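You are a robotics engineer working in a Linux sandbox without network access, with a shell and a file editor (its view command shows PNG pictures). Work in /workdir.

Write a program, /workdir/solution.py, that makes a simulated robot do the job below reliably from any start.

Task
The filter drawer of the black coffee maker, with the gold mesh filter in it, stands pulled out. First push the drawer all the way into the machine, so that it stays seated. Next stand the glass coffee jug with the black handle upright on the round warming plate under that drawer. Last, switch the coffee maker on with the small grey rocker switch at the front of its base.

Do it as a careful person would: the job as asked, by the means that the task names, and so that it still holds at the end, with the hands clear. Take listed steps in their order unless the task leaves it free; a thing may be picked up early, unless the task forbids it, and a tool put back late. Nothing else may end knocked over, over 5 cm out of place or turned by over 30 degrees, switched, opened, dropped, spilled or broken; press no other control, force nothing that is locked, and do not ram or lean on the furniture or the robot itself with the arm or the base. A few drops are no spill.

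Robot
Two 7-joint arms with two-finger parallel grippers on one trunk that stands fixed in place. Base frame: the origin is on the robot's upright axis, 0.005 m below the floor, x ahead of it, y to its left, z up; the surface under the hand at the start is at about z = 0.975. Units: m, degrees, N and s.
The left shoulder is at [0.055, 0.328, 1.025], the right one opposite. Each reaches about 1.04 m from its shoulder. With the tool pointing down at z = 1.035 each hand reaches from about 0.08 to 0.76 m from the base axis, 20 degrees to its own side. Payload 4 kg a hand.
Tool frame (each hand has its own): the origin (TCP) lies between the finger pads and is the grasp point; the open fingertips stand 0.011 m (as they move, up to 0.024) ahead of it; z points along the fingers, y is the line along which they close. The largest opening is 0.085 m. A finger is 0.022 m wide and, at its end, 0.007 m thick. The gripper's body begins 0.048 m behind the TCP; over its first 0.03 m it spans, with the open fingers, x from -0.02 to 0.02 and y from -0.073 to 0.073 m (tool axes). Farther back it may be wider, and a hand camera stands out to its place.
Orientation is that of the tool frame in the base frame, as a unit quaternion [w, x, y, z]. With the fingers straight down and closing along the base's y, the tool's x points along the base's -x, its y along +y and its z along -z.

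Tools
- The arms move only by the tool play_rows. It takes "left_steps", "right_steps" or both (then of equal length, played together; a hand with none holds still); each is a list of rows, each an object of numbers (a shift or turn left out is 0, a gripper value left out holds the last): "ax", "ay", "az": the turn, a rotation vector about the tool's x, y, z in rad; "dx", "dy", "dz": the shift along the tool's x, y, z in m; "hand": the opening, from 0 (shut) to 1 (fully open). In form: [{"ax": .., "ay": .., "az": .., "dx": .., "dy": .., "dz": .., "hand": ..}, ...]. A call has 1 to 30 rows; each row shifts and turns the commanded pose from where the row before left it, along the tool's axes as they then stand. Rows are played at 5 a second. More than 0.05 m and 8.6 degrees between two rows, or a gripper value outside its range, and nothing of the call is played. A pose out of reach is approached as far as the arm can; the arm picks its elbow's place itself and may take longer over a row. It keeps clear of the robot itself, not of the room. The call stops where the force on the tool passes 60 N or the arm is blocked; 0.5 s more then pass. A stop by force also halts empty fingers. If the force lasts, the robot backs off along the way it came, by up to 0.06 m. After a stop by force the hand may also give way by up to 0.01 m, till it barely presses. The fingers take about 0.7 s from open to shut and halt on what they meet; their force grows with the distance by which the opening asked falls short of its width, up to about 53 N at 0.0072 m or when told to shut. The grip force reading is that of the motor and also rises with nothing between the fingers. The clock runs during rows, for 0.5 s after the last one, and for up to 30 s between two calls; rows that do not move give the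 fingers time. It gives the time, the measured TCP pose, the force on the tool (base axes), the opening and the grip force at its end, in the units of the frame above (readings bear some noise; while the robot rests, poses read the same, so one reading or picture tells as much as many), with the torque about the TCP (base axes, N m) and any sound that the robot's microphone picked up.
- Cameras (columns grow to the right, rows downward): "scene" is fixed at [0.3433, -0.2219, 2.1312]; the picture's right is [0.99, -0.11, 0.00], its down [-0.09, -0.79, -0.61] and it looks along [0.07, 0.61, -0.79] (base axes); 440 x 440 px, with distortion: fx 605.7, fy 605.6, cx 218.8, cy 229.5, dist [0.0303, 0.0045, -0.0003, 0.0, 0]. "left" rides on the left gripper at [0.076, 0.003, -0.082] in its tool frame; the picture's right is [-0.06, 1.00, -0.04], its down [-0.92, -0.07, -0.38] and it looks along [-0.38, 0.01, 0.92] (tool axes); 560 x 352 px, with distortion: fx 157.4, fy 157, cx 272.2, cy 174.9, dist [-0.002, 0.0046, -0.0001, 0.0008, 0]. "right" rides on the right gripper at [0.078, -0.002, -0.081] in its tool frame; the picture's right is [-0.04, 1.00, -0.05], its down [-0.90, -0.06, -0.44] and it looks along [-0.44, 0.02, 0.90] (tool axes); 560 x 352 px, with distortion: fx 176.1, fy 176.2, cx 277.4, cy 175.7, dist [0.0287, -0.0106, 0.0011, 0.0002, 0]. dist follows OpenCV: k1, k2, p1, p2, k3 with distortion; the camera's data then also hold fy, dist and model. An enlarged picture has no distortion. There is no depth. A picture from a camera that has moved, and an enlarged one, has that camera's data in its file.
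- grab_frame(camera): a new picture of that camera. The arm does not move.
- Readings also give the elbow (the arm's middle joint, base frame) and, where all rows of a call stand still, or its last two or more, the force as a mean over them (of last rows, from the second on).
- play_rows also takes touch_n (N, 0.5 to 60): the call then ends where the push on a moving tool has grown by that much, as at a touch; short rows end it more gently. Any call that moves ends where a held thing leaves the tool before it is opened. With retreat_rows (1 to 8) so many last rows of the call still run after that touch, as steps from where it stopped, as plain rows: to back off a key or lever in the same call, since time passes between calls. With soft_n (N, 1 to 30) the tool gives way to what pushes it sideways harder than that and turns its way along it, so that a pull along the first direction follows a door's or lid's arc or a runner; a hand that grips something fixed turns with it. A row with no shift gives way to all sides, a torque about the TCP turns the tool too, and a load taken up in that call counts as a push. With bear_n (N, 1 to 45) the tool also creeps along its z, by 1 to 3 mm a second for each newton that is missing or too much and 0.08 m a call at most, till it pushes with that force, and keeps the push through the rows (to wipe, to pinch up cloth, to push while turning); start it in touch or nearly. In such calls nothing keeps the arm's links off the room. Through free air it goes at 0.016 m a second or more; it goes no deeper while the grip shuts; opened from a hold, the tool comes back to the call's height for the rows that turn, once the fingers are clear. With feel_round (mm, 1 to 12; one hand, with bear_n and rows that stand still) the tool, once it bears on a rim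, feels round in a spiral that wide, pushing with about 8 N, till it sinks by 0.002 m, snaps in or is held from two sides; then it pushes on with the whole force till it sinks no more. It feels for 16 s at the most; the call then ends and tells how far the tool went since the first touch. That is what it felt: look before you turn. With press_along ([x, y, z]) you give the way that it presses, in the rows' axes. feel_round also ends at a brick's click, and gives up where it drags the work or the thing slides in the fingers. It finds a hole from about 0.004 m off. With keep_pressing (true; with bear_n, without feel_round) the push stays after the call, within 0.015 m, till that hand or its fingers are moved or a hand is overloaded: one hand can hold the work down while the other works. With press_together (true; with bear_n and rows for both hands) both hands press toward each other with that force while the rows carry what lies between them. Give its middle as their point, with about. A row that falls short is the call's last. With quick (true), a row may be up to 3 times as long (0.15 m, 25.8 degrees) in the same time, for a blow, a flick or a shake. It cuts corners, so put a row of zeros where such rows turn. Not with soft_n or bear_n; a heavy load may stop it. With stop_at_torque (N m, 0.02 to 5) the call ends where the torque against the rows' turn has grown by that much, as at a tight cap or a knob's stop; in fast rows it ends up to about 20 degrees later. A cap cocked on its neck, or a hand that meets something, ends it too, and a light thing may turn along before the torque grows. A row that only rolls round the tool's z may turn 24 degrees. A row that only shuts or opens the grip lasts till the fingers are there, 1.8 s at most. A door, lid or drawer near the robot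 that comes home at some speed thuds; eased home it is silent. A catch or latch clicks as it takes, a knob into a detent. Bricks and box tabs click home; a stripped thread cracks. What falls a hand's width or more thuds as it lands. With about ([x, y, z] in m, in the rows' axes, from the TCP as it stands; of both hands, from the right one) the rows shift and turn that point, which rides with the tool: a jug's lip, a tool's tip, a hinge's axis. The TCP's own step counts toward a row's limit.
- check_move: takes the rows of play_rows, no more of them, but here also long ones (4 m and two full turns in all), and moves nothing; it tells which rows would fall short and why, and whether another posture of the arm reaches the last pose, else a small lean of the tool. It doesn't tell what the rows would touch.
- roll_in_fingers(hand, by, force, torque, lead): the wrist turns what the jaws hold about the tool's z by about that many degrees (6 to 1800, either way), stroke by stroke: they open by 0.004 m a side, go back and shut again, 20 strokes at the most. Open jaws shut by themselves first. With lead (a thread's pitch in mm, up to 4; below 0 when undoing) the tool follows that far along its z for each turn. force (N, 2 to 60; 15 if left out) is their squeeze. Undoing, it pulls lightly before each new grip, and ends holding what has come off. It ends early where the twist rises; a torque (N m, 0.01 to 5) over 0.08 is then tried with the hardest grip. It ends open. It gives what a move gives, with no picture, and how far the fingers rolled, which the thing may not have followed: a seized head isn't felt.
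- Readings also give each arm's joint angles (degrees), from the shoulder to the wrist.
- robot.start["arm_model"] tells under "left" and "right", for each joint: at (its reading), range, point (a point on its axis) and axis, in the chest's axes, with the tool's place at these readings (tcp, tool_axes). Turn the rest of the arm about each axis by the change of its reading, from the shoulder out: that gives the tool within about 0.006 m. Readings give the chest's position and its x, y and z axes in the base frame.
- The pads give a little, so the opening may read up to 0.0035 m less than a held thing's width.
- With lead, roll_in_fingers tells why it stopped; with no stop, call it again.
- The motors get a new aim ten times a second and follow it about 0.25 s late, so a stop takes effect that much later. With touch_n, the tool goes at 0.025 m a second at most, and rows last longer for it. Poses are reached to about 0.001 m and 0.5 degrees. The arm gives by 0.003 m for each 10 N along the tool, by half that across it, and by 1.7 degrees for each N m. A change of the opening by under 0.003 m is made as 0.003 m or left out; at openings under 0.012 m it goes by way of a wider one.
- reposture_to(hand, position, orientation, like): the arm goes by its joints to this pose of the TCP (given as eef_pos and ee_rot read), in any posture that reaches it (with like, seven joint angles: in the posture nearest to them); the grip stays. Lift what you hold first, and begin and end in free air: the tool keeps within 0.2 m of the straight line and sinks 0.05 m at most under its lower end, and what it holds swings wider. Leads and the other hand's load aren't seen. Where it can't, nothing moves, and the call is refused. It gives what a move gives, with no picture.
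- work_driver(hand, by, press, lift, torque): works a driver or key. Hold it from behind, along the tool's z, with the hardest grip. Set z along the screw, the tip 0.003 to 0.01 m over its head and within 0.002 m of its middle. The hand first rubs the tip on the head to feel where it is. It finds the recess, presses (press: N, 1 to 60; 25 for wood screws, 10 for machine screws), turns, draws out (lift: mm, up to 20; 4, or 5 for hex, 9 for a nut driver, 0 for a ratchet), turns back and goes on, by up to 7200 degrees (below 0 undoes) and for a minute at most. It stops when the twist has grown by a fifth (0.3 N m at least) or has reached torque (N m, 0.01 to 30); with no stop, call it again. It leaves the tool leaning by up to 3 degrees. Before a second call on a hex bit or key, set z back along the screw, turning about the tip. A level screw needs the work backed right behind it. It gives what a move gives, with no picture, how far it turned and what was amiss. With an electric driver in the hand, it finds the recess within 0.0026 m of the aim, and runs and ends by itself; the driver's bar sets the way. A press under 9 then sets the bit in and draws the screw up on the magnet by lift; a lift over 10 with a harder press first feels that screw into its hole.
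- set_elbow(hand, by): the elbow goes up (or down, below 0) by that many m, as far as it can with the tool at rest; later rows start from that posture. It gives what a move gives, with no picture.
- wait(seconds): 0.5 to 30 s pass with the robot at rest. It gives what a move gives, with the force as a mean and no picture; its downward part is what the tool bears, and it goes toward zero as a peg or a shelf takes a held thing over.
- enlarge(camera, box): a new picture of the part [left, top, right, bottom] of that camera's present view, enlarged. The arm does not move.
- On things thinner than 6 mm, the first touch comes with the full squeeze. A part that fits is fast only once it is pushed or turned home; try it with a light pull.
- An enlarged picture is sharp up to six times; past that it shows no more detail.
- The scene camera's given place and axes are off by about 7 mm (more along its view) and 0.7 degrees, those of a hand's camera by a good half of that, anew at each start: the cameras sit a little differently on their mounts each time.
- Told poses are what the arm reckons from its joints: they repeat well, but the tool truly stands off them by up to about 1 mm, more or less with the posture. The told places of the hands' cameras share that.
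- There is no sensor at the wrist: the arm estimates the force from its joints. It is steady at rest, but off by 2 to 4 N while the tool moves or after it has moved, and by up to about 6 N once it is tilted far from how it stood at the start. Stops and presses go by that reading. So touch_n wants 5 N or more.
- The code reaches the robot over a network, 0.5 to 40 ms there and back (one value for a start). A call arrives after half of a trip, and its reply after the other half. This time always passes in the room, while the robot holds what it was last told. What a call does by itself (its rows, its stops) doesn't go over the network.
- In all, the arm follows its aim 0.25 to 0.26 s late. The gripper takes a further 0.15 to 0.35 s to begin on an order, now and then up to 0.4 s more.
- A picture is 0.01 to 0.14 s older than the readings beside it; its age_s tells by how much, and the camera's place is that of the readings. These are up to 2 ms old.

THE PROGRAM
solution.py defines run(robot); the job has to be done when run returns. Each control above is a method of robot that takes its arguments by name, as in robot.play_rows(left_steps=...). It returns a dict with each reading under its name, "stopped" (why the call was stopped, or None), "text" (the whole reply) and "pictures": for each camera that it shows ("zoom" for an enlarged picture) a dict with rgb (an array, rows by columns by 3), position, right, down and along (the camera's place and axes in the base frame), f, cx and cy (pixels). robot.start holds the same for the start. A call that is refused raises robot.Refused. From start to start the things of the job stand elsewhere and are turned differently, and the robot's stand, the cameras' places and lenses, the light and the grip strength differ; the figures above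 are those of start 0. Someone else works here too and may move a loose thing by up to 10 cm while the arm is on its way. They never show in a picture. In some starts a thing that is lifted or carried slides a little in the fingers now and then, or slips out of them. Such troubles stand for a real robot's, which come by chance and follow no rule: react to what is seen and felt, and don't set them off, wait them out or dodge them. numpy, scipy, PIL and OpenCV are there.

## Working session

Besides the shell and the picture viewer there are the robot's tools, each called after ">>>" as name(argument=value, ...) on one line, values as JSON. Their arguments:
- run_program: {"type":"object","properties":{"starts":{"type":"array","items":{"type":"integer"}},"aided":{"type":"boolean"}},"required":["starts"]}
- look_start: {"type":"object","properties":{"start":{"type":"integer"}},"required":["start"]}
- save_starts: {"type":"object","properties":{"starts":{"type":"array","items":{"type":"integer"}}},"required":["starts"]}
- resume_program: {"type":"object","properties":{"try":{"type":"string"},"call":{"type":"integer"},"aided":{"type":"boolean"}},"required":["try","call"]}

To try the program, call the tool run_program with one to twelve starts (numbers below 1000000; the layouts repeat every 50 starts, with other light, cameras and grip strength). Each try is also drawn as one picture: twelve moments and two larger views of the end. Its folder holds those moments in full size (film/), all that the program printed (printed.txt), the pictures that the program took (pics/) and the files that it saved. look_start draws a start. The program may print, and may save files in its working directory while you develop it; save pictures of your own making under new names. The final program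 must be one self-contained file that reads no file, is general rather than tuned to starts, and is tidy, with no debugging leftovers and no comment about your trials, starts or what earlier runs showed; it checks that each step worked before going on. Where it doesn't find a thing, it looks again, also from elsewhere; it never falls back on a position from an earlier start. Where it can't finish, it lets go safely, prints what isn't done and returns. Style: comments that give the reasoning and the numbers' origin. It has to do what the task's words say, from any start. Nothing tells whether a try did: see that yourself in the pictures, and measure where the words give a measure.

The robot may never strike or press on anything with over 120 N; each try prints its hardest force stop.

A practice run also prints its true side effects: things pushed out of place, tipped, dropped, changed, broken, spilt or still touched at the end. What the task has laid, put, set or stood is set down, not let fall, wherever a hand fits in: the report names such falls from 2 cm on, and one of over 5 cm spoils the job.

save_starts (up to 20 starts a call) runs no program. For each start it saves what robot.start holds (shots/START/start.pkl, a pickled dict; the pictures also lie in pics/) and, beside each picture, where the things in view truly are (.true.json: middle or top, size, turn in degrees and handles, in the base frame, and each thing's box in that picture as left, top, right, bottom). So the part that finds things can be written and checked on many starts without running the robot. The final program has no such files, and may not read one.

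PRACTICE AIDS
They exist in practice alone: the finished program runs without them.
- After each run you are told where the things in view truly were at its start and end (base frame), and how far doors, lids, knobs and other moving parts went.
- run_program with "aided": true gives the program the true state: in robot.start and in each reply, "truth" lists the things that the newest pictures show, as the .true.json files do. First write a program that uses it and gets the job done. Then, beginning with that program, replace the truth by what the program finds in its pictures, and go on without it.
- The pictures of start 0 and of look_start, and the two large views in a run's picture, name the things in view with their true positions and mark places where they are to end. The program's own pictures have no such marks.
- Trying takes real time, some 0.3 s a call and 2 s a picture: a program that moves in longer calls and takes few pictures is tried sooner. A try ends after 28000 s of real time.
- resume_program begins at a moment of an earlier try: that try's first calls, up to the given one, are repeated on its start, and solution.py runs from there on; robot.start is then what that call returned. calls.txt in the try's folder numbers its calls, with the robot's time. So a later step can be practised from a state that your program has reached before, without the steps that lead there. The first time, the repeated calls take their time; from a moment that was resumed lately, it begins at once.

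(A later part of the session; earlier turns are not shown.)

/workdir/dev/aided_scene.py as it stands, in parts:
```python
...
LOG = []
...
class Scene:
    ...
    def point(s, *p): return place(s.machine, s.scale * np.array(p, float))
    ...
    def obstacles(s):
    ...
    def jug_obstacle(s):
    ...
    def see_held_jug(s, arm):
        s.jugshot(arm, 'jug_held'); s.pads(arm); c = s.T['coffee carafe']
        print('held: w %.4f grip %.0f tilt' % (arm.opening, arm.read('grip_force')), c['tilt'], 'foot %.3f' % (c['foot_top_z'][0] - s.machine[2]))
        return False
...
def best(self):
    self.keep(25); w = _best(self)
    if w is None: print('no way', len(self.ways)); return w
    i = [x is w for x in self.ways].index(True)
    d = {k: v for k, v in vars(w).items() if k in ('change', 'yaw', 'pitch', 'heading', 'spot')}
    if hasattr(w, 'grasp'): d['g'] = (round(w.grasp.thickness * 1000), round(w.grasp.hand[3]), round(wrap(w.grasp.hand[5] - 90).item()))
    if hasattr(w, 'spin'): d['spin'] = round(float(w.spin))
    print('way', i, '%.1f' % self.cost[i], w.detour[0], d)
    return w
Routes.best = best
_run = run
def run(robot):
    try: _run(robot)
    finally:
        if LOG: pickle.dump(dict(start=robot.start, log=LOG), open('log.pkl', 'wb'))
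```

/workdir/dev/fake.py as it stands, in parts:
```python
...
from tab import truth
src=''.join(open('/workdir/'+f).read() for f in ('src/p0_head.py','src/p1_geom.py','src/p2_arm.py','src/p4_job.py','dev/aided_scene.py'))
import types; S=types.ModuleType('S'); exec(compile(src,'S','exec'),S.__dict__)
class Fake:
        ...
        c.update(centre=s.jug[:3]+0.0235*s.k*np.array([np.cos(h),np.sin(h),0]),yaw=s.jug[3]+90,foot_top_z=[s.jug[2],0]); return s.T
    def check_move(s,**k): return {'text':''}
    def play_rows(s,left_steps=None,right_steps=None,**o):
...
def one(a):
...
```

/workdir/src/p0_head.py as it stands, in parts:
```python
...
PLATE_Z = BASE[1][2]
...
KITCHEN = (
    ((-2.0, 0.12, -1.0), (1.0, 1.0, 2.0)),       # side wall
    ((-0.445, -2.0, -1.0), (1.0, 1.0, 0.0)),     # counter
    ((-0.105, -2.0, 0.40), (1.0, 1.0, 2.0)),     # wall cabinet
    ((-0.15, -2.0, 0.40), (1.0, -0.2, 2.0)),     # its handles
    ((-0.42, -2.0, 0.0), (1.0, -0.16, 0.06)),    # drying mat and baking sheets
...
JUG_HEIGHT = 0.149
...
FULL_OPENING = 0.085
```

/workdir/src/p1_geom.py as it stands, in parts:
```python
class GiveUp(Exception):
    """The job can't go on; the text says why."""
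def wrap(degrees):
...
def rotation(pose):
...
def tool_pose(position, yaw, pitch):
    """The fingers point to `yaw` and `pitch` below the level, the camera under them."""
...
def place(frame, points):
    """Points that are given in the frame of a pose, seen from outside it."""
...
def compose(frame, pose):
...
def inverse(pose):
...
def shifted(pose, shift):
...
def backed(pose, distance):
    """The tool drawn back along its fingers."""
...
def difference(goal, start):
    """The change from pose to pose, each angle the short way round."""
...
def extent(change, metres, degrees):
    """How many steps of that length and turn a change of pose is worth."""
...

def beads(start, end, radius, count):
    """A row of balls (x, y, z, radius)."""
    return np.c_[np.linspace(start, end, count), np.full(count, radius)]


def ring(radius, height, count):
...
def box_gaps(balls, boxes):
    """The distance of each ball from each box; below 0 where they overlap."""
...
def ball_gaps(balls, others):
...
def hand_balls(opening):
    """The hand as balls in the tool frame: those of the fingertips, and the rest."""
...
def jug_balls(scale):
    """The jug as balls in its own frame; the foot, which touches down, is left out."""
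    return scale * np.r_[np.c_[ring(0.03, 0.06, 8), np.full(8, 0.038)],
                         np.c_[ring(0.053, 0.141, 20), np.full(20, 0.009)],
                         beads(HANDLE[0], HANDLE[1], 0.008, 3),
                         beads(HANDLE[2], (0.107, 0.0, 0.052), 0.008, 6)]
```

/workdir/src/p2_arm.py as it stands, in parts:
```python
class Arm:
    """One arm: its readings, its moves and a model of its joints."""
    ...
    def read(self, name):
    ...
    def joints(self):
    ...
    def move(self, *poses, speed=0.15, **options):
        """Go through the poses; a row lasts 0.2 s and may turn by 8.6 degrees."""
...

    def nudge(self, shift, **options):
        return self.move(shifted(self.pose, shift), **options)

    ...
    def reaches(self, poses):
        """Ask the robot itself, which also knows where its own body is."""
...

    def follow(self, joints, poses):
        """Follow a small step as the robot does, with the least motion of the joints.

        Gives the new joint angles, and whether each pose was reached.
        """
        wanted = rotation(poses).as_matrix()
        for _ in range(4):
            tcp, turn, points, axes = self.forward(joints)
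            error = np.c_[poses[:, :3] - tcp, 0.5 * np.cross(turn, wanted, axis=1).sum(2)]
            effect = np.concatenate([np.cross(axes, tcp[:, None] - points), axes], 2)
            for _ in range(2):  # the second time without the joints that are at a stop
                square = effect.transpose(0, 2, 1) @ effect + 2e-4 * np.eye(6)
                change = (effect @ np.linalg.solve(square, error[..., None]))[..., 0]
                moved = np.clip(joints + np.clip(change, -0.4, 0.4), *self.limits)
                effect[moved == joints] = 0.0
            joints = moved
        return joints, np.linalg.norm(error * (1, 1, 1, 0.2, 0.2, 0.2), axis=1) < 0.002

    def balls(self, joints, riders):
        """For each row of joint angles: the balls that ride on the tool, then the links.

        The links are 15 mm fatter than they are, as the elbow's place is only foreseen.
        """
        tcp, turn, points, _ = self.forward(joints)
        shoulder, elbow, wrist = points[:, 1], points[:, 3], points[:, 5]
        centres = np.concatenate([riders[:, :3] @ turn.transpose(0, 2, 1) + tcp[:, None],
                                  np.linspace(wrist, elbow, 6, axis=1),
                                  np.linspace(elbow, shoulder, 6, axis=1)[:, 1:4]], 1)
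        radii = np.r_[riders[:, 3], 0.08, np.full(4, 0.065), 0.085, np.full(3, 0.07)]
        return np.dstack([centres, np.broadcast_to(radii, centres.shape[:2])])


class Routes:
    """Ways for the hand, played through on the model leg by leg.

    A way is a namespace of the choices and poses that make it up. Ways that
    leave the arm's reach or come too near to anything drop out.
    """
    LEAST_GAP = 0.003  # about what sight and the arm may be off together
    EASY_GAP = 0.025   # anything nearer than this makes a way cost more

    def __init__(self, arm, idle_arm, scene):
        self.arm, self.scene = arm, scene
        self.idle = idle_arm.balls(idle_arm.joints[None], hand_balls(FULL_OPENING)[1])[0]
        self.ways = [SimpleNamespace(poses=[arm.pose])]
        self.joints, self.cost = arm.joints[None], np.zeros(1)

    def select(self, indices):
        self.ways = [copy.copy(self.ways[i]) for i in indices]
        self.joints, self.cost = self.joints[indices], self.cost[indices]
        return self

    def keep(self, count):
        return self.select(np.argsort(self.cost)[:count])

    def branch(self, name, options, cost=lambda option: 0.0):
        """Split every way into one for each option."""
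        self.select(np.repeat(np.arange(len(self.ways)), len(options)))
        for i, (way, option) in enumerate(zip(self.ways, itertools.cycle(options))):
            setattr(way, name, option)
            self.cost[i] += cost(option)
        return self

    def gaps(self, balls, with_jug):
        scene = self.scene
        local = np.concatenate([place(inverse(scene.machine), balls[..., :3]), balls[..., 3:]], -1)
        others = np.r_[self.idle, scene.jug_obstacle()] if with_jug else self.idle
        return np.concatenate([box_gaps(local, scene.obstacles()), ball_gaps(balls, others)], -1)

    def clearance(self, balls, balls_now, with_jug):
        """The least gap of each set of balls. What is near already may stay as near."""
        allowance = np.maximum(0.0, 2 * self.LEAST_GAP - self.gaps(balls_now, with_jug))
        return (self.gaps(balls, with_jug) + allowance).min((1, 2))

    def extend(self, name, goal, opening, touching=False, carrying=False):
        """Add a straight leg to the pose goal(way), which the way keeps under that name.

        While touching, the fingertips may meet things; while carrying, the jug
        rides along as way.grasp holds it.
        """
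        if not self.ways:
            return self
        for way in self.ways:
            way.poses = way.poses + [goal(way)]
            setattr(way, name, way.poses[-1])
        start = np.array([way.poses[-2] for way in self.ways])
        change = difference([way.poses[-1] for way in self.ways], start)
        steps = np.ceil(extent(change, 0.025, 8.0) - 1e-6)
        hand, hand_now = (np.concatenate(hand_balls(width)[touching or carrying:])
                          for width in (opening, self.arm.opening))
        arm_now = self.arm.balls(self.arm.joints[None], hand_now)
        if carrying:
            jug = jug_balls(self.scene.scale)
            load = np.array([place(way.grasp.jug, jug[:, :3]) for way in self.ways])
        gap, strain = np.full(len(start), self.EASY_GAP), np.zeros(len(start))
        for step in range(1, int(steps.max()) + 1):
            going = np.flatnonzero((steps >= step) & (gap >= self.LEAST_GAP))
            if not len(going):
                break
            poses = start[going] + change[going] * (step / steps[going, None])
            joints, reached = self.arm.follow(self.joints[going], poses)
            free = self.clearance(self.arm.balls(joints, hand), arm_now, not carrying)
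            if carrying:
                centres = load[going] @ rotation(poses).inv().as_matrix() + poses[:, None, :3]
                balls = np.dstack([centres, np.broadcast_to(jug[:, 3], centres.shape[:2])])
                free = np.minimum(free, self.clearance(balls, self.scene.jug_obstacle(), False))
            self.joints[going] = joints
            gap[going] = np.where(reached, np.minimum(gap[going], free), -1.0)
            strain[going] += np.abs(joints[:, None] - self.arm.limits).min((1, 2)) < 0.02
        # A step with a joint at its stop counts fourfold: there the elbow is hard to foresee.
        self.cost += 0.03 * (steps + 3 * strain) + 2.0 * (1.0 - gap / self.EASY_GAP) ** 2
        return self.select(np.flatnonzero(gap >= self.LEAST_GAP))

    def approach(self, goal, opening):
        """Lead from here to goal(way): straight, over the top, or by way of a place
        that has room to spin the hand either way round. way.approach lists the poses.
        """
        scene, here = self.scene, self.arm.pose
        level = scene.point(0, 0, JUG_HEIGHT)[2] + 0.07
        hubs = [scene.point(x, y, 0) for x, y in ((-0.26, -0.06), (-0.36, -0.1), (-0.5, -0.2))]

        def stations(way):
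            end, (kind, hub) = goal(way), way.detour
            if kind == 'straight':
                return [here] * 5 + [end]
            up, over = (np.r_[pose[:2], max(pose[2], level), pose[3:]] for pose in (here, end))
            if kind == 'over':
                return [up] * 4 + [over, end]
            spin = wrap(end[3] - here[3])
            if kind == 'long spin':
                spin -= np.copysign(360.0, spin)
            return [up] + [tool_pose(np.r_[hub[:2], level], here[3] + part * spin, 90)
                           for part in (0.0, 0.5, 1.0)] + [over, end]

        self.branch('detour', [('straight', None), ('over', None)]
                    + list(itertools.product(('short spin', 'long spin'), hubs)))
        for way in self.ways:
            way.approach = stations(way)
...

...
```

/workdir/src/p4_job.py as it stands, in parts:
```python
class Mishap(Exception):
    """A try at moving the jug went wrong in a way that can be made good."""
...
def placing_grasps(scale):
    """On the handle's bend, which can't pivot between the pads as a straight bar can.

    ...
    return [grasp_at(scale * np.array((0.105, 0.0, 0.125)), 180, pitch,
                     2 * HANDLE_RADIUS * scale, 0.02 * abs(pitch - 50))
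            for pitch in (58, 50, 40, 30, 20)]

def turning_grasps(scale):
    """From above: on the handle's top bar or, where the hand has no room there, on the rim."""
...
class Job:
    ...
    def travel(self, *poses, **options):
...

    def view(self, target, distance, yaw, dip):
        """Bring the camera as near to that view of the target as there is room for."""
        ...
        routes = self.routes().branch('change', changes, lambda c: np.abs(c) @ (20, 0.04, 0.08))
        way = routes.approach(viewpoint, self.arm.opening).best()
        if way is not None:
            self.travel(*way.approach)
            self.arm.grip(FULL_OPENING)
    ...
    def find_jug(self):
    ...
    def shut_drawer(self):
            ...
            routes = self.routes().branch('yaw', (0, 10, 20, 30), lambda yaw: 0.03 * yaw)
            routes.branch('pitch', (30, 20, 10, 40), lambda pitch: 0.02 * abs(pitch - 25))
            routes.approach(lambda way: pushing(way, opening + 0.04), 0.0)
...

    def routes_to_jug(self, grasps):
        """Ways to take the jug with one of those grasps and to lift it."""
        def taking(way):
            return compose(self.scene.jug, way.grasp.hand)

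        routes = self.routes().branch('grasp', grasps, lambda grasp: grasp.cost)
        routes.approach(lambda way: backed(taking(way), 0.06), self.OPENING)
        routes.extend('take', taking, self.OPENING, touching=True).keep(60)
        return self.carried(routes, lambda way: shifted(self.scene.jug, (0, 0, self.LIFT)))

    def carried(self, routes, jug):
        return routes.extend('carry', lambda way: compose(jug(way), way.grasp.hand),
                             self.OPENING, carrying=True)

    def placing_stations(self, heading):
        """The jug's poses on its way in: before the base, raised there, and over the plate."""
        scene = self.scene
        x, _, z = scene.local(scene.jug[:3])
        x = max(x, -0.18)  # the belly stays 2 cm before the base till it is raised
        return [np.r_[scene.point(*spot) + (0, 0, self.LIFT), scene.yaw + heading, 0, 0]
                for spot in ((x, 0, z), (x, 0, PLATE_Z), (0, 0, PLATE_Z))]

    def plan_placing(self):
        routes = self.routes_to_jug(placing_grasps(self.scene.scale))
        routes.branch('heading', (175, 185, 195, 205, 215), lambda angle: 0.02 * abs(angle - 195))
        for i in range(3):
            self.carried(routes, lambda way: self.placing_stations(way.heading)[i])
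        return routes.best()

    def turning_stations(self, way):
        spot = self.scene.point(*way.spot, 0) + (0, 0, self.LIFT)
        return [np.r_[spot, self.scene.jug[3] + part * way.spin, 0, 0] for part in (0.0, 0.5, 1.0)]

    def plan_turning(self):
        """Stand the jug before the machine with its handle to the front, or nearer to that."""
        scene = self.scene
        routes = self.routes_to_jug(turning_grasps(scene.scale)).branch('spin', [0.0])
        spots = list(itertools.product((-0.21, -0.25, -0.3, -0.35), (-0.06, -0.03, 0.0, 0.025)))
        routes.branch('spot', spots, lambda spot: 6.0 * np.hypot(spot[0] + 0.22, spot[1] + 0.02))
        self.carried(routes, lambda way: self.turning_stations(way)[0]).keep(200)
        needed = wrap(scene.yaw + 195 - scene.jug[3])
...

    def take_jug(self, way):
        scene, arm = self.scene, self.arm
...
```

View /workdir/dev/v.png

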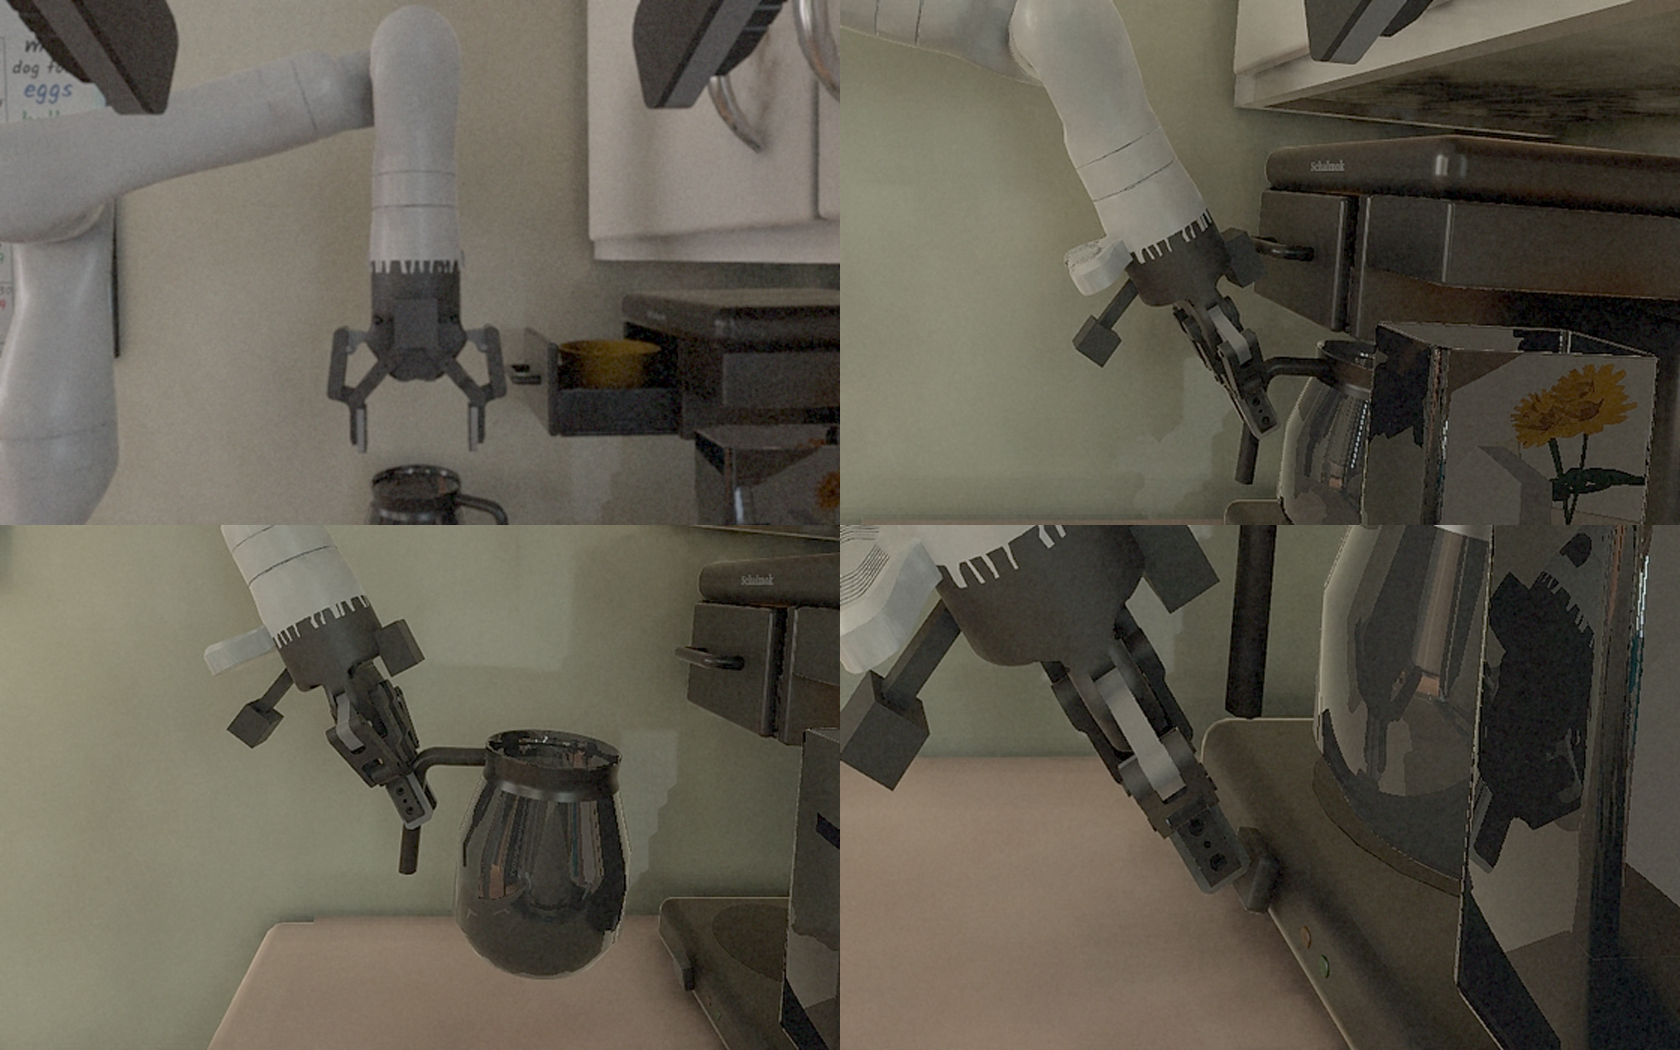

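```bash
cd /workdir && sed -i 's/for pitch in (58, 50, 40, 30, 20)\]/for pitch in (45, 39, 30, 20)]/; s/0.02 \* abs(pitch - 50))\n            for/X/; s/2 \* HANDLE_RADIUS \* scale, 0.02 \* abs(pitch - 50))/2 * HANDLE_RADIUS * scale, 0.02 * (45 - pitch))/' src/p4_job.py && cat > /tmp/t.py <<'E'
import sys; sys.path.insert(0,'/workdir/dev')
from fake import *
from collections import Counter
ex=S.Routes.extend; cl=S.Routes.clearance; fo=S.Arm.follow
C=Counter(); ON=[0]
def clearance(self,b,bn,wj):
    al=np.maximum(0.0,2*self.LEAST_GAP-self.gaps(bn,wj)); G=self.gaps(b,wj)+al
    for g in G:
        if g.min()<self.LEAST_GAP:
            i=np.unravel_index(g.argmin(),g.shape); C[(len(g),int(i[0]-len(g)),int(min(i[1],15)))]+=1
    return G.min((1,2))
def follow(self,q,p):
    q,ok=fo(self,q,p)
    for x in q[~ok]: C['lim'+str(np.flatnonzero(np.abs(x-self.limits).min(0)<0.02)+1)]+=1
    return q,ok
def extend(self,name,*a,**k):
    C.clear(); n=len(self.ways); ex(self,name,*a,**k)
    if ON[0]: print(name,n,len(self.ways),C.most_common(4), np.degrees(self.joints[self.cost.argmin()]).round() if self.ways else '')
    return self
S.Routes.extend=extend;S.Routes.clearance=clearance;S.Arm.follow=follow
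pp=S.Job.plan_placing
def plan(self):
    ON[0]=1; pp(self); ON[0]=0; raise S.GiveUp('x')
S.Job.plan_placing=plan
for n in (1,5,39): print(one((n,(-0.21,-0.03,195))))
E
python /tmp/t.py
```

```text
== 1 jug [-0.21 -0.03] -165  1s
way 0 0.2 straight {'change': (0.0, 0, 0)}
way 0 0.5 straight {'yaw': 0, 'pitch': 30}
way 0 0.3 straight {'change': (0.0, 0, 0)}
way 0 0.2 straight {'change': (0.0, 0, 0)}
start 32 32 [] [-150.  -14. -106.   82.  -16.   89. -151.]
start 32 24 [('lim[7]', 8)] [-150.  -14. -106.   82.  -16.   89. -151.]
start 24 24 [] [-150.  -14. -106.   82.  -16.   89. -151.]
start 24 16 [('lim[1 7]', 8)] [-150.  -14. -106.   82.  -16.   89. -151.]
start 16 5 [('lim[7]', 8), ('lim[4]', 2), ('lim[]', 1)] [-150.  -14. -106.   82.  -16.   89. -151.]
start 5 0 [('lim[7]', 4), ('lim[4]', 1)] 
take 0 0 [] 
carry 0 0 [] 
carry 0 0 [] 
carry 0 0 [] 
carry 0 0 [] 
no way 0
Not done: stand the jug on the warming plate; switch the coffee maker on (x).

== 5 jug [-0.21 -0.03] -165  1s
way 0 0.3 straight {'change': (0.0, 0, 0)}
way 0 1.6 straight {'yaw': 30, 'pitch': 30}
way 0 0.3 straight {'change': (0.0, 0, 0)}
way 0 0.6 short spin {'change': (0.0, 0, 0)}
start 32 32 [] [ 55. -12.  64.  85.  12.  96. 175.]
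start 32 32 [] [ 55. -12.  64.  85.  12.  96. 175.]
start 32 20 [((39, -4, 6), 12)] [ 55. -12.  64.  85.  12.  96. 175.]
start 20 20 [] [ 55. -12.  64.  85.  12.  96. 175.]
start 20 4 [((39, -4, 6), 12), ('lim[7]', 4)] [ 55. -12.  64.  85.  12.  96. 175.]
start 4 0 [((39, -4, 6), 4)] 
take 0 0 [] 
carry 0 0 [] 
carry 0 0 [] 
carry 0 0 [] 
carry 0 0 [] 
no way 0
Not done: stand the jug on the warming plate; switch the coffee maker on (x).

== 39 jug [-0.21 -0.03] -165  1s
way 0 0.1 straight {'change': (0.0, 0, 0)}
way 0 0.5 straight {'yaw': 0, 'pitch': 30}
way 0 0.2 straight {'change': (0.0, 0, 0)}
way 0 0.4 short spin {'change': (0.0, 0, 0)}
start 32 32 [] [-135.   -9.  -94.   80.  -12.   95. -155.]
start 32 32 [] [-135.   -9.  -94.   80.  -12.   95. -155.]
start 32 32 [] [-135.   -9.  -94.   80.  -12.   95. -155.]
start 32 28 [('lim[1 7]', 4)] [-135.   -9.  -94.   80.  -12.   95. -155.]
start 28 12 [('lim[4]', 8), ('lim[]', 4), ((39, -4, 6), 4)] [-135.   -9.  -94.   80.  -12.   95. -155.]
start 12 4 [('lim[]', 4), ('lim[4]', 3), ('lim[4 7]', 1)] [ -64.  -35.  -18.  144.  -51.   38. -121.]
take 4 0 [('lim[4]', 3), ('lim[4 7]', 1)] 
carry 0 0 [] 
carry 0 0 [] 
carry 0 0 [] 
carry 0 0 [] 
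no way 0
Not done: stand the jug on the warming plate; switch the coffee maker on (x).
```

```bash
cd /workdir && cut -c1-220 runs/008_start50/printed.txt | head -30; grep -n -i "repost" -A1 runs/008_start50/calls.txt | cut -c1-400
cat src/p0_head.py src/p1_geom.py src/p2_arm.py > solution.py; cat >> solution.py <<'E'
np.set_printoptions(precision=3, suppress=True, linewidth=200)
def solve(a,seed,pose):
    q=np.radians([seed])
    for _ in range(10): q,ok=a.follow(q,pose[None])
    return np.degrees(q[0]),ok[0]
def run(robot):
    a=Arm(robot,'left'); p=a.pose
    a.move(tool_pose((0.3,0.3,1.26),0,60)); print(a.read('joint angles'))
    for seed,pose in (([-100,-20,-70,90,-20,90,-150],tool_pose((0.33,0.3,1.25),0,75)),
                      ([-20,-10,-10,90,0,90,-160],tool_pose((0.33,0.36,1.25),-5,75)),
                      ([-120,-30,-80,90,-30,90,-150],tool_pose((0.33,0.36,1.25),-5,75)),
                      ([-120,-40,-70,90,-30,90,-150],tool_pose((0.34,0.36,1.25),-5,75)),
                      ([30,10,10,80,0,90,150],tool_pose((0.36,0.25,1.25),10,75))):
        q,ok=solve(a,seed,pose)
        try:
            a.reply=robot.reposture_to(hand='left',position=pose[:3].tolist(),orientation=np.roll(rotation(pose).as_quat(),1).tolist(),like=q.tolist())
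            print(ok,q.round(),'->',a.read('joint angles'),a.pose,a.reply['clock'],a.reply['text'][:150].replace('\n','|'))
        except robot.Refused as e: print(q.round(),'REF',e)
        a.nudge((0.02,0,0)); a.nudge((-0.02,0,0)); print('   after',a.read('joint angles'))
E
```

```text
[0.3604 0.3002 1.2296] [-105.2  -16.6  -79.    70.9  -17.5  111.5 -160. ] [0.0831 0.2051 1.4259]
[0.3603 0.2999 1.2297]
[-0.2199  0.3461  1.339 ] [-173.1   42.  -161.8  107.6    0.    53.7 -166.3] 23.4 None
[-0.222   0.383   1.3331] [-165.7   43.2 -161.9  107.6    8.2   53.8 -174.8] 24.6 None
[-0.2203  0.3439  1.339 ] [-173.5   41.9 -161.8  107.6   -0.4   53.7 -165.9] 25.8 None
every row is in reach
left hand would fall short: row 1 (row 1: joint 1, 7 at its end (1 is at the shoulder); short by 0.002 m and 101.0 degrees; another posture of the arm reaches the last pose)
every row is in reach
every row is in reach
```

>>> run_program(starts=[5], aided=true)

```text
start 5: the program ran to its end; ended at 48 s after 16 calls; force stops 0; side effects: none; picture: runs/010_start5/film.png
truly, at the start (base frame, m): filter drawer middle [0.494, 0.504, 1.124], slid to 0.1163 (shut 0.0, open 0.121); coffee carafe middle [0.297, 0.492, 0.959], turned -145.0 degrees; warming plate top [0.632, 0.519, 0.93], turned -84.0 degrees; coffee maker switch middle [0.546, 0.51, 0.91], turned to -12.0 degrees (shut -12.0, open 12.0); round storage lid middle [0.666, -0.428, 0.975], turned -83.0 degrees; plastic bowl lid middle [0.696, -0.247, 1.019], turned 96.0 degrees; dish rack middle [0.688, -0.353, 0.961], turned -84.0 degrees; dishwasher latch middle [0.339, -0.227, 0.782], slid to 0.0 (shut 0.0, open 0.053); mesh coffee filter middle [0.514, 0.506, 1.138], turned -84.0 degrees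; floral pot lid middle [0.456, 0.22, 0.991], turned -84.0 degrees; wooden drain board middle [0.693, -0.351, 0.896], turned -84.0 degrees; glass turntable plate middle [0.495, 0.002, 0.958], turned -84.0 degrees; glass turntable plate middle [0.495, 0.005, 0.948], turned -84.0 degrees; stemless wine glass middle [0.687, -0.149, 0.948], turned -83.0 degrees; tub lid middle [0.755, -0.394, 0.983], turned -84.0 degrees; dishwasher program dial middle [0.33, -0.433, 0.715], turned to 0.0 degrees (shut 0.0, open 180.0)
truly, at the end (base frame, m): filter drawer middle [0.494, 0.504, 1.124], slid to 0.1163 (shut 0.0, open 0.121); coffee carafe middle [0.297, 0.492, 0.959], turned -145.0 degrees; warming plate top [0.632, 0.519, 0.93], turned -84.0 degrees; coffee maker switch middle [0.546, 0.51, 0.91], turned to -12.0 degrees (shut -12.0, open 12.0); floral pot lid middle [0.456, 0.22, 0.991], turned -84.0 degrees; mesh coffee filter middle [0.514, 0.506, 1.138], turned -84.0 degrees; round storage lid middle [0.666, -0.428, 0.975], turned -83.0 degrees; plastic bowl lid middle [0.696, -0.247, 1.019], turned 96.0 degrees; dish rack middle [0.688, -0.353, 0.961], turned -84.0 degrees; dishwasher latch middle [0.339, -0.227, 0.782], slid to 0.0 (shut 0.0, open 0.053); baking sheet middle [0.485, 0.094, 0.931], turned -82.0 degrees; baking sheet middle [0.485, 0.098, 0.919], turned -84.0 degrees; wooden drain board middle [0.693, -0.351, 0.896], turned -84.0 degrees; glass turntable plate middle [0.495, 0.002, 0.958], turned -84.0 degrees; baking sheet middle [0.483, 0.103, 0.907], turned -86.0 degrees; glass turntable plate middle [0.495, 0.005, 0.948], turned -84.0 degrees
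truly, parts that move: filter drawer slides from 0 (shut) to 121 (open) mm: 116.3 at the start, 116.3 to 116.3 on the way, 116.3 at the end; coffee maker switch turns from -12 (shut) to 12 (open) degrees: -12 at the start, -12 to -12 on the way, -12 at the end; dishwasher latch slides from 0 (shut) to 53 (open) mm: 0 at the start, 0 to 0 on the way, 0 at the end; dishwasher program dial turns from 0 (shut) to 180 (open) degrees: 0 at the start, 0 to 0 on the way, 0 at the end
[ 49.6 -26.4   8.2  93.1  23.4  91.9 144.1]
True [ -76.  -25.  -38.   81.  -25.  105. -151.] -> [ -75.3  -24.7  -38.3   81.3  -25.   104.4 -151.1] [  0.33    0.3     1.25   -0.099   0.129 164.94 ] 18.1 clock: 18.1|left_eef_pos: [0.3299, 0.3, 1.2502]|left_ee_rot: [0.131, 0.001, 0.991, 0.001]|left_contact_force: [0.3, 0.0, 0.1]|left_wrist_torque: [-0.1
   after [ -75.   -24.8  -37.9   81.6  -25.1  104.2 -151. ]
True [ -22.  -14.   -6.   82.   -7.   97. -161.] -> [ -22.8  -13.7   -7.2   82.    -6.9   97.3 -160.9] [  0.33    0.36    1.25   -5.176   0.222 164.934] 22.6 clock: 22.6|left_eef_pos: [0.3297, 0.3598, 1.2498]|left_ee_rot: [0.131, 0.045, 0.99, -0.004]|left_contact_force: [0.5, 0.5, -0.3]|left_wrist_torque: [
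   after [ -23.1  -13.7   -7.1   82.1   -7.1   97.2 -160.8]
True [ -99.  -26.  -39.   81.  -31.  110. -127.] -> [ -96.4  -24.7  -38.9   81.   -30.5  108.8 -128.2] [  0.33    0.36    1.251  -5.078   0.088 165.042] 28.0 clock: 28.0|left_eef_pos: [0.3304, 0.3599, 1.2506]|left_ee_rot: [0.13, 0.044, 0.99, -0.005]|left_contact_force: [0.2, 0.0, -0.3]|left_wrist_torque: [-
   after [ -95.6  -24.8  -38.3   81.3  -30.4  108.6 -128.3]
True [ -93.  -22.  -41.   80.  -28.  106. -133.] -> [ -91.2  -21.8  -41.    80.2  -27.6  105.7 -133.8] [  0.34    0.36    1.25   -5.078   0.088 165.042] 30.4 clock: 30.4|left_eef_pos: [0.3403, 0.3602, 1.25]|left_ee_rot: [0.13, 0.044, 0.99, -0.005]|left_contact_force: [-0.3, 0.5, 0.3]|left_wrist_torque: [-0.
   after [ -90.6  -21.9  -40.6   80.5  -27.6  105.5 -133.9]
True [ 34.  -8.   9.  78.  10.  97. 147.] -> [ 32.8  -8.    7.8  77.9   9.6  97.4 147.3] [  0.359   0.25    1.25   10.067  -0.062 164.885] 46.7 clock: 46.7|left_eef_pos: [0.3593, 0.2501, 1.2504]|left_ee_rot: [0.131, -0.087, 0.987, 0.011]|left_contact_force: [-1.4, 0.8, -0.8]|left_wrist_torque:
   after [ 32.7  -8.1   7.8  78.1   9.7  97.2 147.3]
```

```bash
cd /workdir && python - <<'E'
import re
s=open('src/p2_arm.py').read()
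s=s.replace('''    def nudge(self''','''    def reposture(self, pose, joints):
        self.reply = self.robot.reposture_to(
            hand=self.side, position=pose[:3].tolist(), like=np.degrees(joints).tolist(),
            orientation=np.roll(rotation(pose).as_quat(), 1).tolist())
        return not self.reply['stopped']

    def nudge(self''')
s=s.replace('def follow(self, joints, poses):','def follow(self, joints, poses, limited=True):')
s=s.replace('''        wanted = rotation(poses).as_matrix()
''','''        wanted, limits = rotation(poses).as_matrix(), self.limits if limited else (-9.0, 9.0)
''').replace("-0.4, 0.4), *self.limits)","-0.4, 0.4), *limits)")
s=s.replace('''    def balls(self, joints, riders)''','''    def solve(self, joints, poses):
        """Postures for these poses near the given ones, and whether each is a real one."""
        for _ in range(5):
            joints, reached = self.follow(joints, poses, limited=False)
        joints = np.radians(wrap(np.degrees(joints)))
        inside = (joints > self.limits[0] + 0.05) & (joints < self.limits[1] - 0.05)
        return joints, reached & inside.all(1)

    def balls(self, joints, riders)''')
s=s[:s.index('class Routes')]+'''class Routes:
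    """Ways for the hand, played through on the model leg by leg.

    A way is a namespace of the choices that make it up, its poses, its cost and
    the joint angles at its end. Ways that leave the arm's reach or come too
    near to anything drop out.
    """
    LEAST_GAP = 0.003  # about what sight and the arm may be off together
    EASY_GAP = 0.025   # anything nearer than this makes a way cost more
    # Postures to search from: the upper arm leaning every way, the forearm ahead.
    SEEDS = [np.radians((turn, lean, 0.75 * turn, 85, 0, 90, 0))
             for turn in range(-150, 151, 50) for lean in (-25, 25)]

    def __init__(self, arm, idle_arm, scene):
        self.arm, self.scene = arm, scene
        self.idle = idle_arm.balls(idle_arm.joints[None], hand_balls(FULL_OPENING)[1])[0]
        self.ways = [SimpleNamespace(poses=[arm.pose], joints=arm.joints, cost=0.0, swing=None)]

    def keep(self, count):
        self.ways = sorted(self.ways, key=lambda way: way.cost)[:count]
        return self

    def branch(self, name, options, cost=lambda option: 0.0):
        """New routes in which every way is split into one for each option."""
        routes = copy.copy(self)
        routes.ways = [SimpleNamespace(**{**vars(way), name: option, 'cost': way.cost + cost(option)})
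                       for way in self.ways for option in options]
        return routes

    def gaps(self, balls, with_jug):
        scene = self.scene
        local = np.concatenate([place(inverse(scene.machine), balls[..., :3]), balls[..., 3:]], -1)
        others = np.r_[self.idle, scene.jug_obstacle()] if with_jug else self.idle
        return np.concatenate([box_gaps(local, scene.obstacles()), ball_gaps(balls, others)], -1)

    def gauge(self, balls_now, with_jug):
        """A measure of the least gap round each set of balls. What is near now may stay as near."""
        allowance = np.maximum(0.0, 2 * self.LEAST_GAP - self.gaps(balls_now, with_jug))
        return lambda balls: (self.gaps(balls, with_jug) + allowance).min((1, 2))

    def arm_gauge(self, opening, with_tips=True, with_jug=True):
        hand, hand_now = (np.concatenate(hand_balls(width)[0 if with_tips else 1:])
                          for width in (opening, self.arm.opening))
        gauge = self.gauge(self.arm.balls(self.arm.joints[None], hand_now), with_jug)
        return lambda joints: gauge(self.arm.balls(joints, hand))

    def add_leg(self, goals, joints, steps, advance):
        """Step all ways to their goals. advance(which ways, how far along) gives their gaps."""
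        gap, effort = np.full(len(goals), self.EASY_GAP), np.zeros(len(goals))
        for step in range(1, int(steps.max()) + 1):
            going = np.flatnonzero((steps >= step) & (gap >= self.LEAST_GAP))
            if len(going):
                gap[going] = np.minimum(gap[going], advance(going, step / steps[going, None]))
                # With a joint at its stop the elbow is hard to foresee: that counts fivefold.
                at_stop = np.abs(joints[going, None] - self.arm.limits).min((1, 2)) < 0.02
                effort[going] += 1 + 4 * at_stop
        costs = 0.03 * effort + 2.0 * (1.0 - gap / self.EASY_GAP) ** 2
        for way, goal, end, cost in zip(self.ways, goals, joints, costs):
            way.poses, way.joints, way.cost = way.poses + [goal], end, way.cost + cost
        self.ways = list(itertools.compress(self.ways, gap >= self.LEAST_GAP))
        return self

    def extend(self, goal, opening, touching=False, carrying=False):
        """Add a straight leg to the pose goal(way).

        While touching, the fingertips may meet things; while carrying, the jug
        rides along as way.grasp holds it.
        """
        if not self.ways:
            return self
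        goals = np.array([goal(way) for way in self.ways])
        start = np.array([way.poses[-1] for way in self.ways])
        joints = np.array([way.joints for way in self.ways])
        change = difference(goals, start)
        arm_gap = self.arm_gauge(opening, not (touching or carrying), not carrying)
        if carrying:
            jug, jug_gap = jug_balls(self.scene.scale), self.gauge(self.scene.jug_obstacle(), False)
            load = np.array([place(way.grasp.jug, jug[:, :3]) for way in self.ways])

        def advance(going, part):
            poses = start[going] + part * change[going]
            joints[going], reached = self.arm.follow(joints[going], poses)
            gap = np.where(reached, arm_gap(joints[going]), 0.0)
            if carrying:
                centres = load[going] @ rotation(poses).inv().as_matrix() + poses[:, None, :3]
                gap = np.minimum(gap, jug_gap(with_radii(centres, jug[:, 3])))
            return gap

        return self.add_leg(goals, joints, np.ceil(extent(change, 0.025, 8.0) - 1e-6), advance)

    def swing(self, goal, opening, imagined=False):
        """Add a leg to goal(way) that goes by the joints, into any posture there.

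        An imagined one only tells which postures there are.
        """
        routes = self.branch('seed', self.SEEDS)
        if routes.ways:
            ends, real = self.arm.solve(np.array([way.seed for way in routes.ways]),
                                        np.array([goal(way) for way in routes.ways]))
            routes.ways, ends = list(itertools.compress(routes.ways, real)), ends[real]
        if not routes.ways:
            return routes
        start = ends if imagined else np.array([way.joints for way in routes.ways])
        for way, end in zip(routes.ways, ends):
            way.swing = len(way.poses), end
        arm_gap, change = self.arm_gauge(opening), ends - start
        return routes.add_leg([goal(way) for way in routes.ways], ends,
                              np.ceil(np.abs(change).max(1) / np.radians(12)),
                              lambda going, part: arm_gap(start[going] + part * change[going]))

    def approach(self, goal, opening):
        """Lead from here to goal(way): straight, over the top, or by way of a place above
        the counter that has room to swing the elbow and to wind the wrist afresh.
        """
        scene, here = self.scene, self.arm.pose
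        level = scene.point(0, 0, JUG_HEIGHT)[2] + 0.08

        def raised(pose, height):
            return np.r_[pose[:2], max(pose[2], height), pose[3:]]

        near = self.branch('level', (0.0, level)).extend(lambda way: raised(here, way.level), opening)
        hubs = [np.r_[scene.point(x, y, 0)[:2], level] for x, y in ((-0.3, -0.08), (-0.5, -0.2))]
        far = near.branch('hub', hubs, lambda hub: 0.5)
        far.ways = [way for way in far.ways if way.level]
        far.extend(lambda way: tool_pose(way.hub, here[3], 80), opening)
        near.ways += far.swing(lambda way: tool_pose(way.hub, goal(way)[3], 90), opening).ways
        near.extend(lambda way: raised(goal(way), way.level), opening).extend(goal, opening)
        for way in near.ways:
            way.arrival = len(way.poses)
        return near

    def best(self):
        """The cheapest way whose beginning the robot agrees to, or None."""
        for way in self.keep(25).ways:
            if self.arm.reaches(way.poses[1:way.swing[0] if way.swing else None]):
                return way
        return None
'''
open('src/p2_arm.py','w').write(s)
s=open('src/p1_geom.py').read()
s=s.replace('''def beads(start, end, radius, count):
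    """A row of balls (x, y, z, radius)."""
    return np.c_[np.linspace(start, end, count), np.full(count, radius)]
''','''def with_radii(centres, radii):
    """Balls: (x, y, z, radius)."""
    return np.concatenate([centres, np.broadcast_to(radii, centres.shape[:-1])[..., None]], -1)


def beads(start, end, radius, count):
    return with_radii(np.linspace(start, end, count), radius)
''').replace("np.c_[ring(0.03, 0.06, 8), np.full(8, 0.038)]","with_radii(ring(0.03, 0.06, 8), 0.038)").replace("np.c_[ring(0.053, 0.141, 20), np.full(20, 0.009)]","with_radii(ring(0.053, 0.141, 20), 0.009)")
open('src/p1_geom.py','w').write(s)

s=open('src/p4_job.py').read()
s=s.replace("self.travel(*way.approach)","self.arrive(way)")
s=s.replace('''    def view(self''','''    def arrive(self, way):
        """Go along a way to the end of its approach."""
        first = 1
        if way.swing:
            index, joints = way.swing
            self.travel(*way.poses[1:index])
            first = index + 1
            if not (self.arm.reposture(way.poses[index], joints) and self.arm.reaches(way.poses[first:])):
                raise Mishap('the arm did not take the posture that was planned')
        self.travel(*way.poses[first:way.arrival])

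    def view(self''')
s=re.sub(r"extend\('\w+', ","extend(",s)
a=s.index("    def routes_to_jug"); b=s.index("    def take_jug")
s=s[:a]+'''    def routes_to_jug(self, grasps):
        """Ways to take the jug with one of those grasps and to lift it."""
        def taking(way):
            return compose(way.jug, way.grasp.hand)

        routes = self.routes().branch('jug', [self.scene.jug])
        routes = routes.branch('grasp', grasps, lambda grasp: grasp.cost)
        routes = routes.approach(lambda way: backed(taking(way), 0.06), self.OPENING)
        routes.extend(taking, self.OPENING, touching=True).keep(100)
        return self.carried(routes, lambda way: shifted(way.jug, (0, 0, self.LIFT)))

    def carried(self, routes, jug):
        return routes.extend(lambda way: compose(jug(way), way.grasp.hand), self.OPENING, carrying=True)

    def placing_stations(self, way):
        """The jug's poses on its way in: before the base, raised there, and over the plate."""
        scene = self.scene
        x, _, z = scene.local(way.jug[:3])
        x = max(x, -0.18)  # the belly stays 2 cm before the base till it is raised
        return [np.r_[scene.point(*spot) + (0, 0, self.LIFT), scene.yaw + way.heading, 0, 0]
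                for spot in ((x, 0, z), (x, 0, PLATE_Z), (0, 0, PLATE_Z))]

    def onto_plate(self, routes):
        routes = routes.branch('heading', (175, 185, 195, 210), lambda angle: 0.02 * abs(angle - 195))
        for i in range(3):
            self.carried(routes, lambda way: self.placing_stations(way)[i])
        return routes

    def plan_placing(self):
        return self.onto_plate(self.routes_to_jug(placing_grasps(self.scene.scale))).best()

    def staging_poses(self):
        """Poses on the counter from which the jug could be put in, and what that would cost."""
        scene = self.scene
        jugs = [np.r_[scene.point(x, y, 0), scene.yaw + heading, 0, 0]
                for x, y, heading in itertools.product((-0.18, -0.22, -0.27, -0.33),
                                                       (-0.05, -0.02, 0.01), (175, 185, 195, 210))]
        routes = self.routes().branch('jug', jugs)
        routes = routes.branch('grasp', placing_grasps(scene.scale), lambda grasp: grasp.cost)
        routes = routes.swing(lambda way: compose(way.jug, way.grasp.hand), self.OPENING, imagined=True)
        self.carried(routes, lambda way: shifted(way.jug, (0, 0, self.LIFT)))
        costs = {}
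        for way in routes.keep(None).ways:
            costs.setdefault(tuple(way.jug), way.cost)
        return costs

    def turning_stations(self, way):
        spot = np.add(way.spot, (0, 0, self.LIFT))
        return [np.r_[spot, way.jug[3] + part * way.spin, 0, 0] for part in (0.0, 0.5, 1.0)]

    def plan_turning(self):
        """Stand the jug before the machine with its handle to the front, or nearer to that."""
        stagings = self.staging_poses()
        routes = self.routes_to_jug(turning_grasps(self.scene.scale)).branch('spin', [0.0])
        routes = routes.branch('spot', {jug[:3] for jug in stagings})
        self.carried(routes, lambda way: self.turning_stations(way)[0])
        turned = []
        for way, (jug, cost) in itertools.product(routes.ways, stagings.items()):
            if jug[:3] == way.spot:
                short = wrap(jug[3] - way.jug[3])
                for whole, rest in itertools.product((short, short - np.copysign(360, short)), (0, 50, 110)):
                    if rest <= abs(whole):
                        turned.append(SimpleNamespace(**{**vars(way), 'spin': whole - np.copysign(rest, whole),
                                                         'cost': way.cost + 3 * cost + 8 * (rest > 0) + 0.05 * rest}))
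        turned.sort(key=lambda way: way.cost)
        for first in range(0, len(turned), 1500):
            routes.ways = turned[first:first + 1500]
            for i in (1, 2):
                self.carried(routes, lambda way: self.turning_stations(way)[i])
            way = routes.best()
            if way is not None:
                return way
        return None

'''+s[b:]
s=s.replace("self.placing_stations(way.heading)","self.placing_stations(way)")
s=s.replace("            routes.branch('pitch'","            routes = routes.branch('pitch'").replace("            routes.approach(","            routes = routes.approach(")
s=s.replace("for _ in range(10):\n            self.find_jug()","for _ in range(6):\n            self.find_jug()")
open('src/p4_job.py','w').write(s)
s=open('dev/aided_scene.py').read()
s=s.replace("print('way', i, '%.1f' % self.cost[i], w.detour[0], d)","""if 'spot' in d: d['spot'] = self.scene.local(d['spot'])[:2]; d['to'] = round(float((w.jug[3] + w.spin - self.scene.yaw) % 360))
    if i or w.cost > 1 or w.swing or 'g' in d: print('way', i, '%.1f' % w.cost, np.degrees(w.swing[1]).round() if w.swing else '', d)""")
s=s.replace("        print('held:","        if LOG: print('held:").replace("print('no way', len(self.ways))","print('no way', len(self.ways), end='; ')")
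open('dev/aided_scene.py','w').write(s)
s=open('dev/fake.py').read()
s=s.replace("    def check_move","""    def reposture_to(s,hand,position,orientation,like):
        s.now=dict(s.now); s.now.update({hand+'_eef_pos':position,hand+'_ee_rot':orientation,hand+'_joint angles':like}); return s.now
    def check_move""")
open('dev/fake.py','w').write(s)
E
OMP_NUM_THREADS=1 OPENBLAS_NUM_THREADS=1 python dev/fake.py 0 1 5 25 37 39 29 16 19 30
```

```text
== 0 jug [-0.327  0.045] -27  6s
no way 0; way 0 2.5 [ -44.    5.  -43.   74.    3.  103. -151.] {'spot': array([-0.33,  0.01]), 'g': (14, 0, 90), 'spin': -123, 'to': 210}
way 0 2.2  {'heading': 195, 'g': (14, 180, 39)}
== 1 jug [-0.248 -0.072] -169  5s
no way 0; way 0 0.8  {'spot': array([-0.18, -0.05]), 'g': (12, 180, 90), 'spin': -16, 'to': 175}
way 0 2.7 [ -43.   14.  -35.   91.    8.   78. -172.] {'heading': 185, 'g': (12, 180, 45)}
way 0 1.0  {'yaw': 0, 'pitch': 45}
== 5 jug [-0.357 -0.01 ] 119  4s
way 0 1.6  {'yaw': 30, 'pitch': 30}
no way 0; way 0 4.2  {'spot': array([-0.18, -0.02]), 'g': (6, -30, 90), 'spin': 56, 'to': 175}
way 0 4.8 [ -56.    3.  -42.   93.    2.   85. -167.] {'heading': 185, 'g': (13, 180, 45)}
== 25 jug [-0.219 -0.003] 172  5s
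no way 0; way 0 0.5  {'spot': array([-0.22, -0.02]), 'g': (14, 180, 90), 'spin': 3, 'to': 175}
way 0 3.1 [-157.  -11. -142.   68.   -7.  103. -162.] {'heading': 185, 'g': (14, 180, 45)}
== 37 jug [-0.349  0.013] -106  3s
way 0 1.1  {'yaw': 20, 'pitch': 30}
no way 0; no way 0; way 0 1.6  {'spot': array([-0.33,  0.01]), 'g': (14, 180, 70), 'spin': -44, 'to': 210}
way 0 1.4  {'heading': 195, 'g': (14, 180, 39)}
way 0 1.2  {'yaw': 20, 'pitch': 45}
== 39 jug [-0.212  0.016] 64  7s
no way 0; way 0 15.7  {'spot': array([-0.22, -0.02]), 'g': (6, 240, 90), 'spin': 61, 'to': 125}
no way 0; way 0 3.8  {'spot': array([-0.22, -0.02]), 'g': (6, 180, 90), 'spin': 50, 'to': 175}
way 0 3.1 [-137.  -39.  -69.   91.  -37.  102. -116.] {'heading': 185, 'g': (13, 180, 45)}
== 29 jug [-0.241  0.012] -35  4s
way 0 1.7  {'yaw': 30, 'pitch': 30}
no way 0; way 0 6.9  {'spot': array([-0.22, -0.02]), 'g': (6, 210, 90), 'spin': -115, 'to': 210}
way 0 3.9 [  4.   3.  16.  92.  -1.  85. 157.] {'heading': 195, 'g': (13, 180, 45)}
way 0 1.2  {'yaw': 20, 'pitch': 45}
== 16 jug [-0.386  0.026] -66  4s
no way 0; way 0 7.5 [-16.   7.  -3.  94.   0.  79.  47.] {'spot': array([-0.18, -0.02]), 'g': (6, 210, 90), 'spin': -84, 'to': 210}
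way 0 4.5 [-39.   9. -29.  93.   4.  79. 156.] {'heading': 185, 'g': (12, 180, 45)}
== 19 jug [-0.218 -0.01 ] 116  6s
no way 0; way 0 4.0  {'spot': array([-0.22, -0.05]), 'g': (6, 180, 90), 'spin': 59, 'to': 175}
way 0 2.0  {'heading': 185, 'g': (12, 180, 45)}
way 0 1.1  {'yaw': 0, 'pitch': 45}
== 30 jug [-0.366 -0.017] 98  5s
way 0 1.0  {'change': (0.0, 15, 0)}
no way 0; way 0 2.0  {'spot': array([-0.27, -0.05]), 'g': (13, 0, 70), 'spin': 77, 'to': 175}
way 0 4.4  {'heading': 185, 'g': (13, 180, 45)}
```

```bash
cd /workdir && python - <<'E'
s=open('src/p4_job.py').read()
s=s.replace("""imagined=True)
        self.carried(routes, lambda way: shifted(way.jug, (0, 0, self.LIFT)))""","""imagined=True)
        routes.extend(lambda way: backed(way.poses[-1], 0.07), self.OPENING, carrying=True)""")
open('src/p4_job.py','w').write(s)
s=open('dev/aided_scene.py').read()
s=s.replace("_run = run","""_arrive = Job.arrive
GAPS = []
_play = Arm.play
def play(self, rows, **o):
    r = _play(self, rows, **o); sc = JOB[0].scene
    if not r: print('STOP', self.reply['stopped'][:90])
    if sc.machine is not None and LOG:
        b = self.balls(self.joints[None], np.zeros((0, 4)))[0]; b[:, :3] = place(inverse(sc.machine), b[:, :3])
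        GAPS.append(box_gaps(b, sc.scale * np.array(KITCHEN)).min() + 0.015)
    return r
Arm.play = play
JOB = []
_init = Job.__init__
def init(self, robot): _init(self, robot); JOB[:] = [self]
Job.__init__ = init
_run = run""").replace("        if LOG: pickle","        if GAPS: print('least link gap %.3f' % min(GAPS))\n        if LOG: pickle")
s=s.replace("print('held: w %.4f grip %.0f tilt' % (arm.opening, arm.read('grip_force')), c['tilt'], 'foot %.3f' % (c['foot_top_z'][0] - s.machine[2]))","print('w %.1f %.0fN tilt' % (1e3 * arm.opening, arm.read('grip_force')), c['tilt'], 'z %.0f' % (1e3 * (c['foot_top_z'][0] - s.machine[2])), end='; ')")
open('dev/aided_scene.py','w').write(s)
E
cat src/p0_head.py src/p1_geom.py src/p2_arm.py src/p4_job.py dev/aided_scene.py > solution.py
```

```text
(no output)
```

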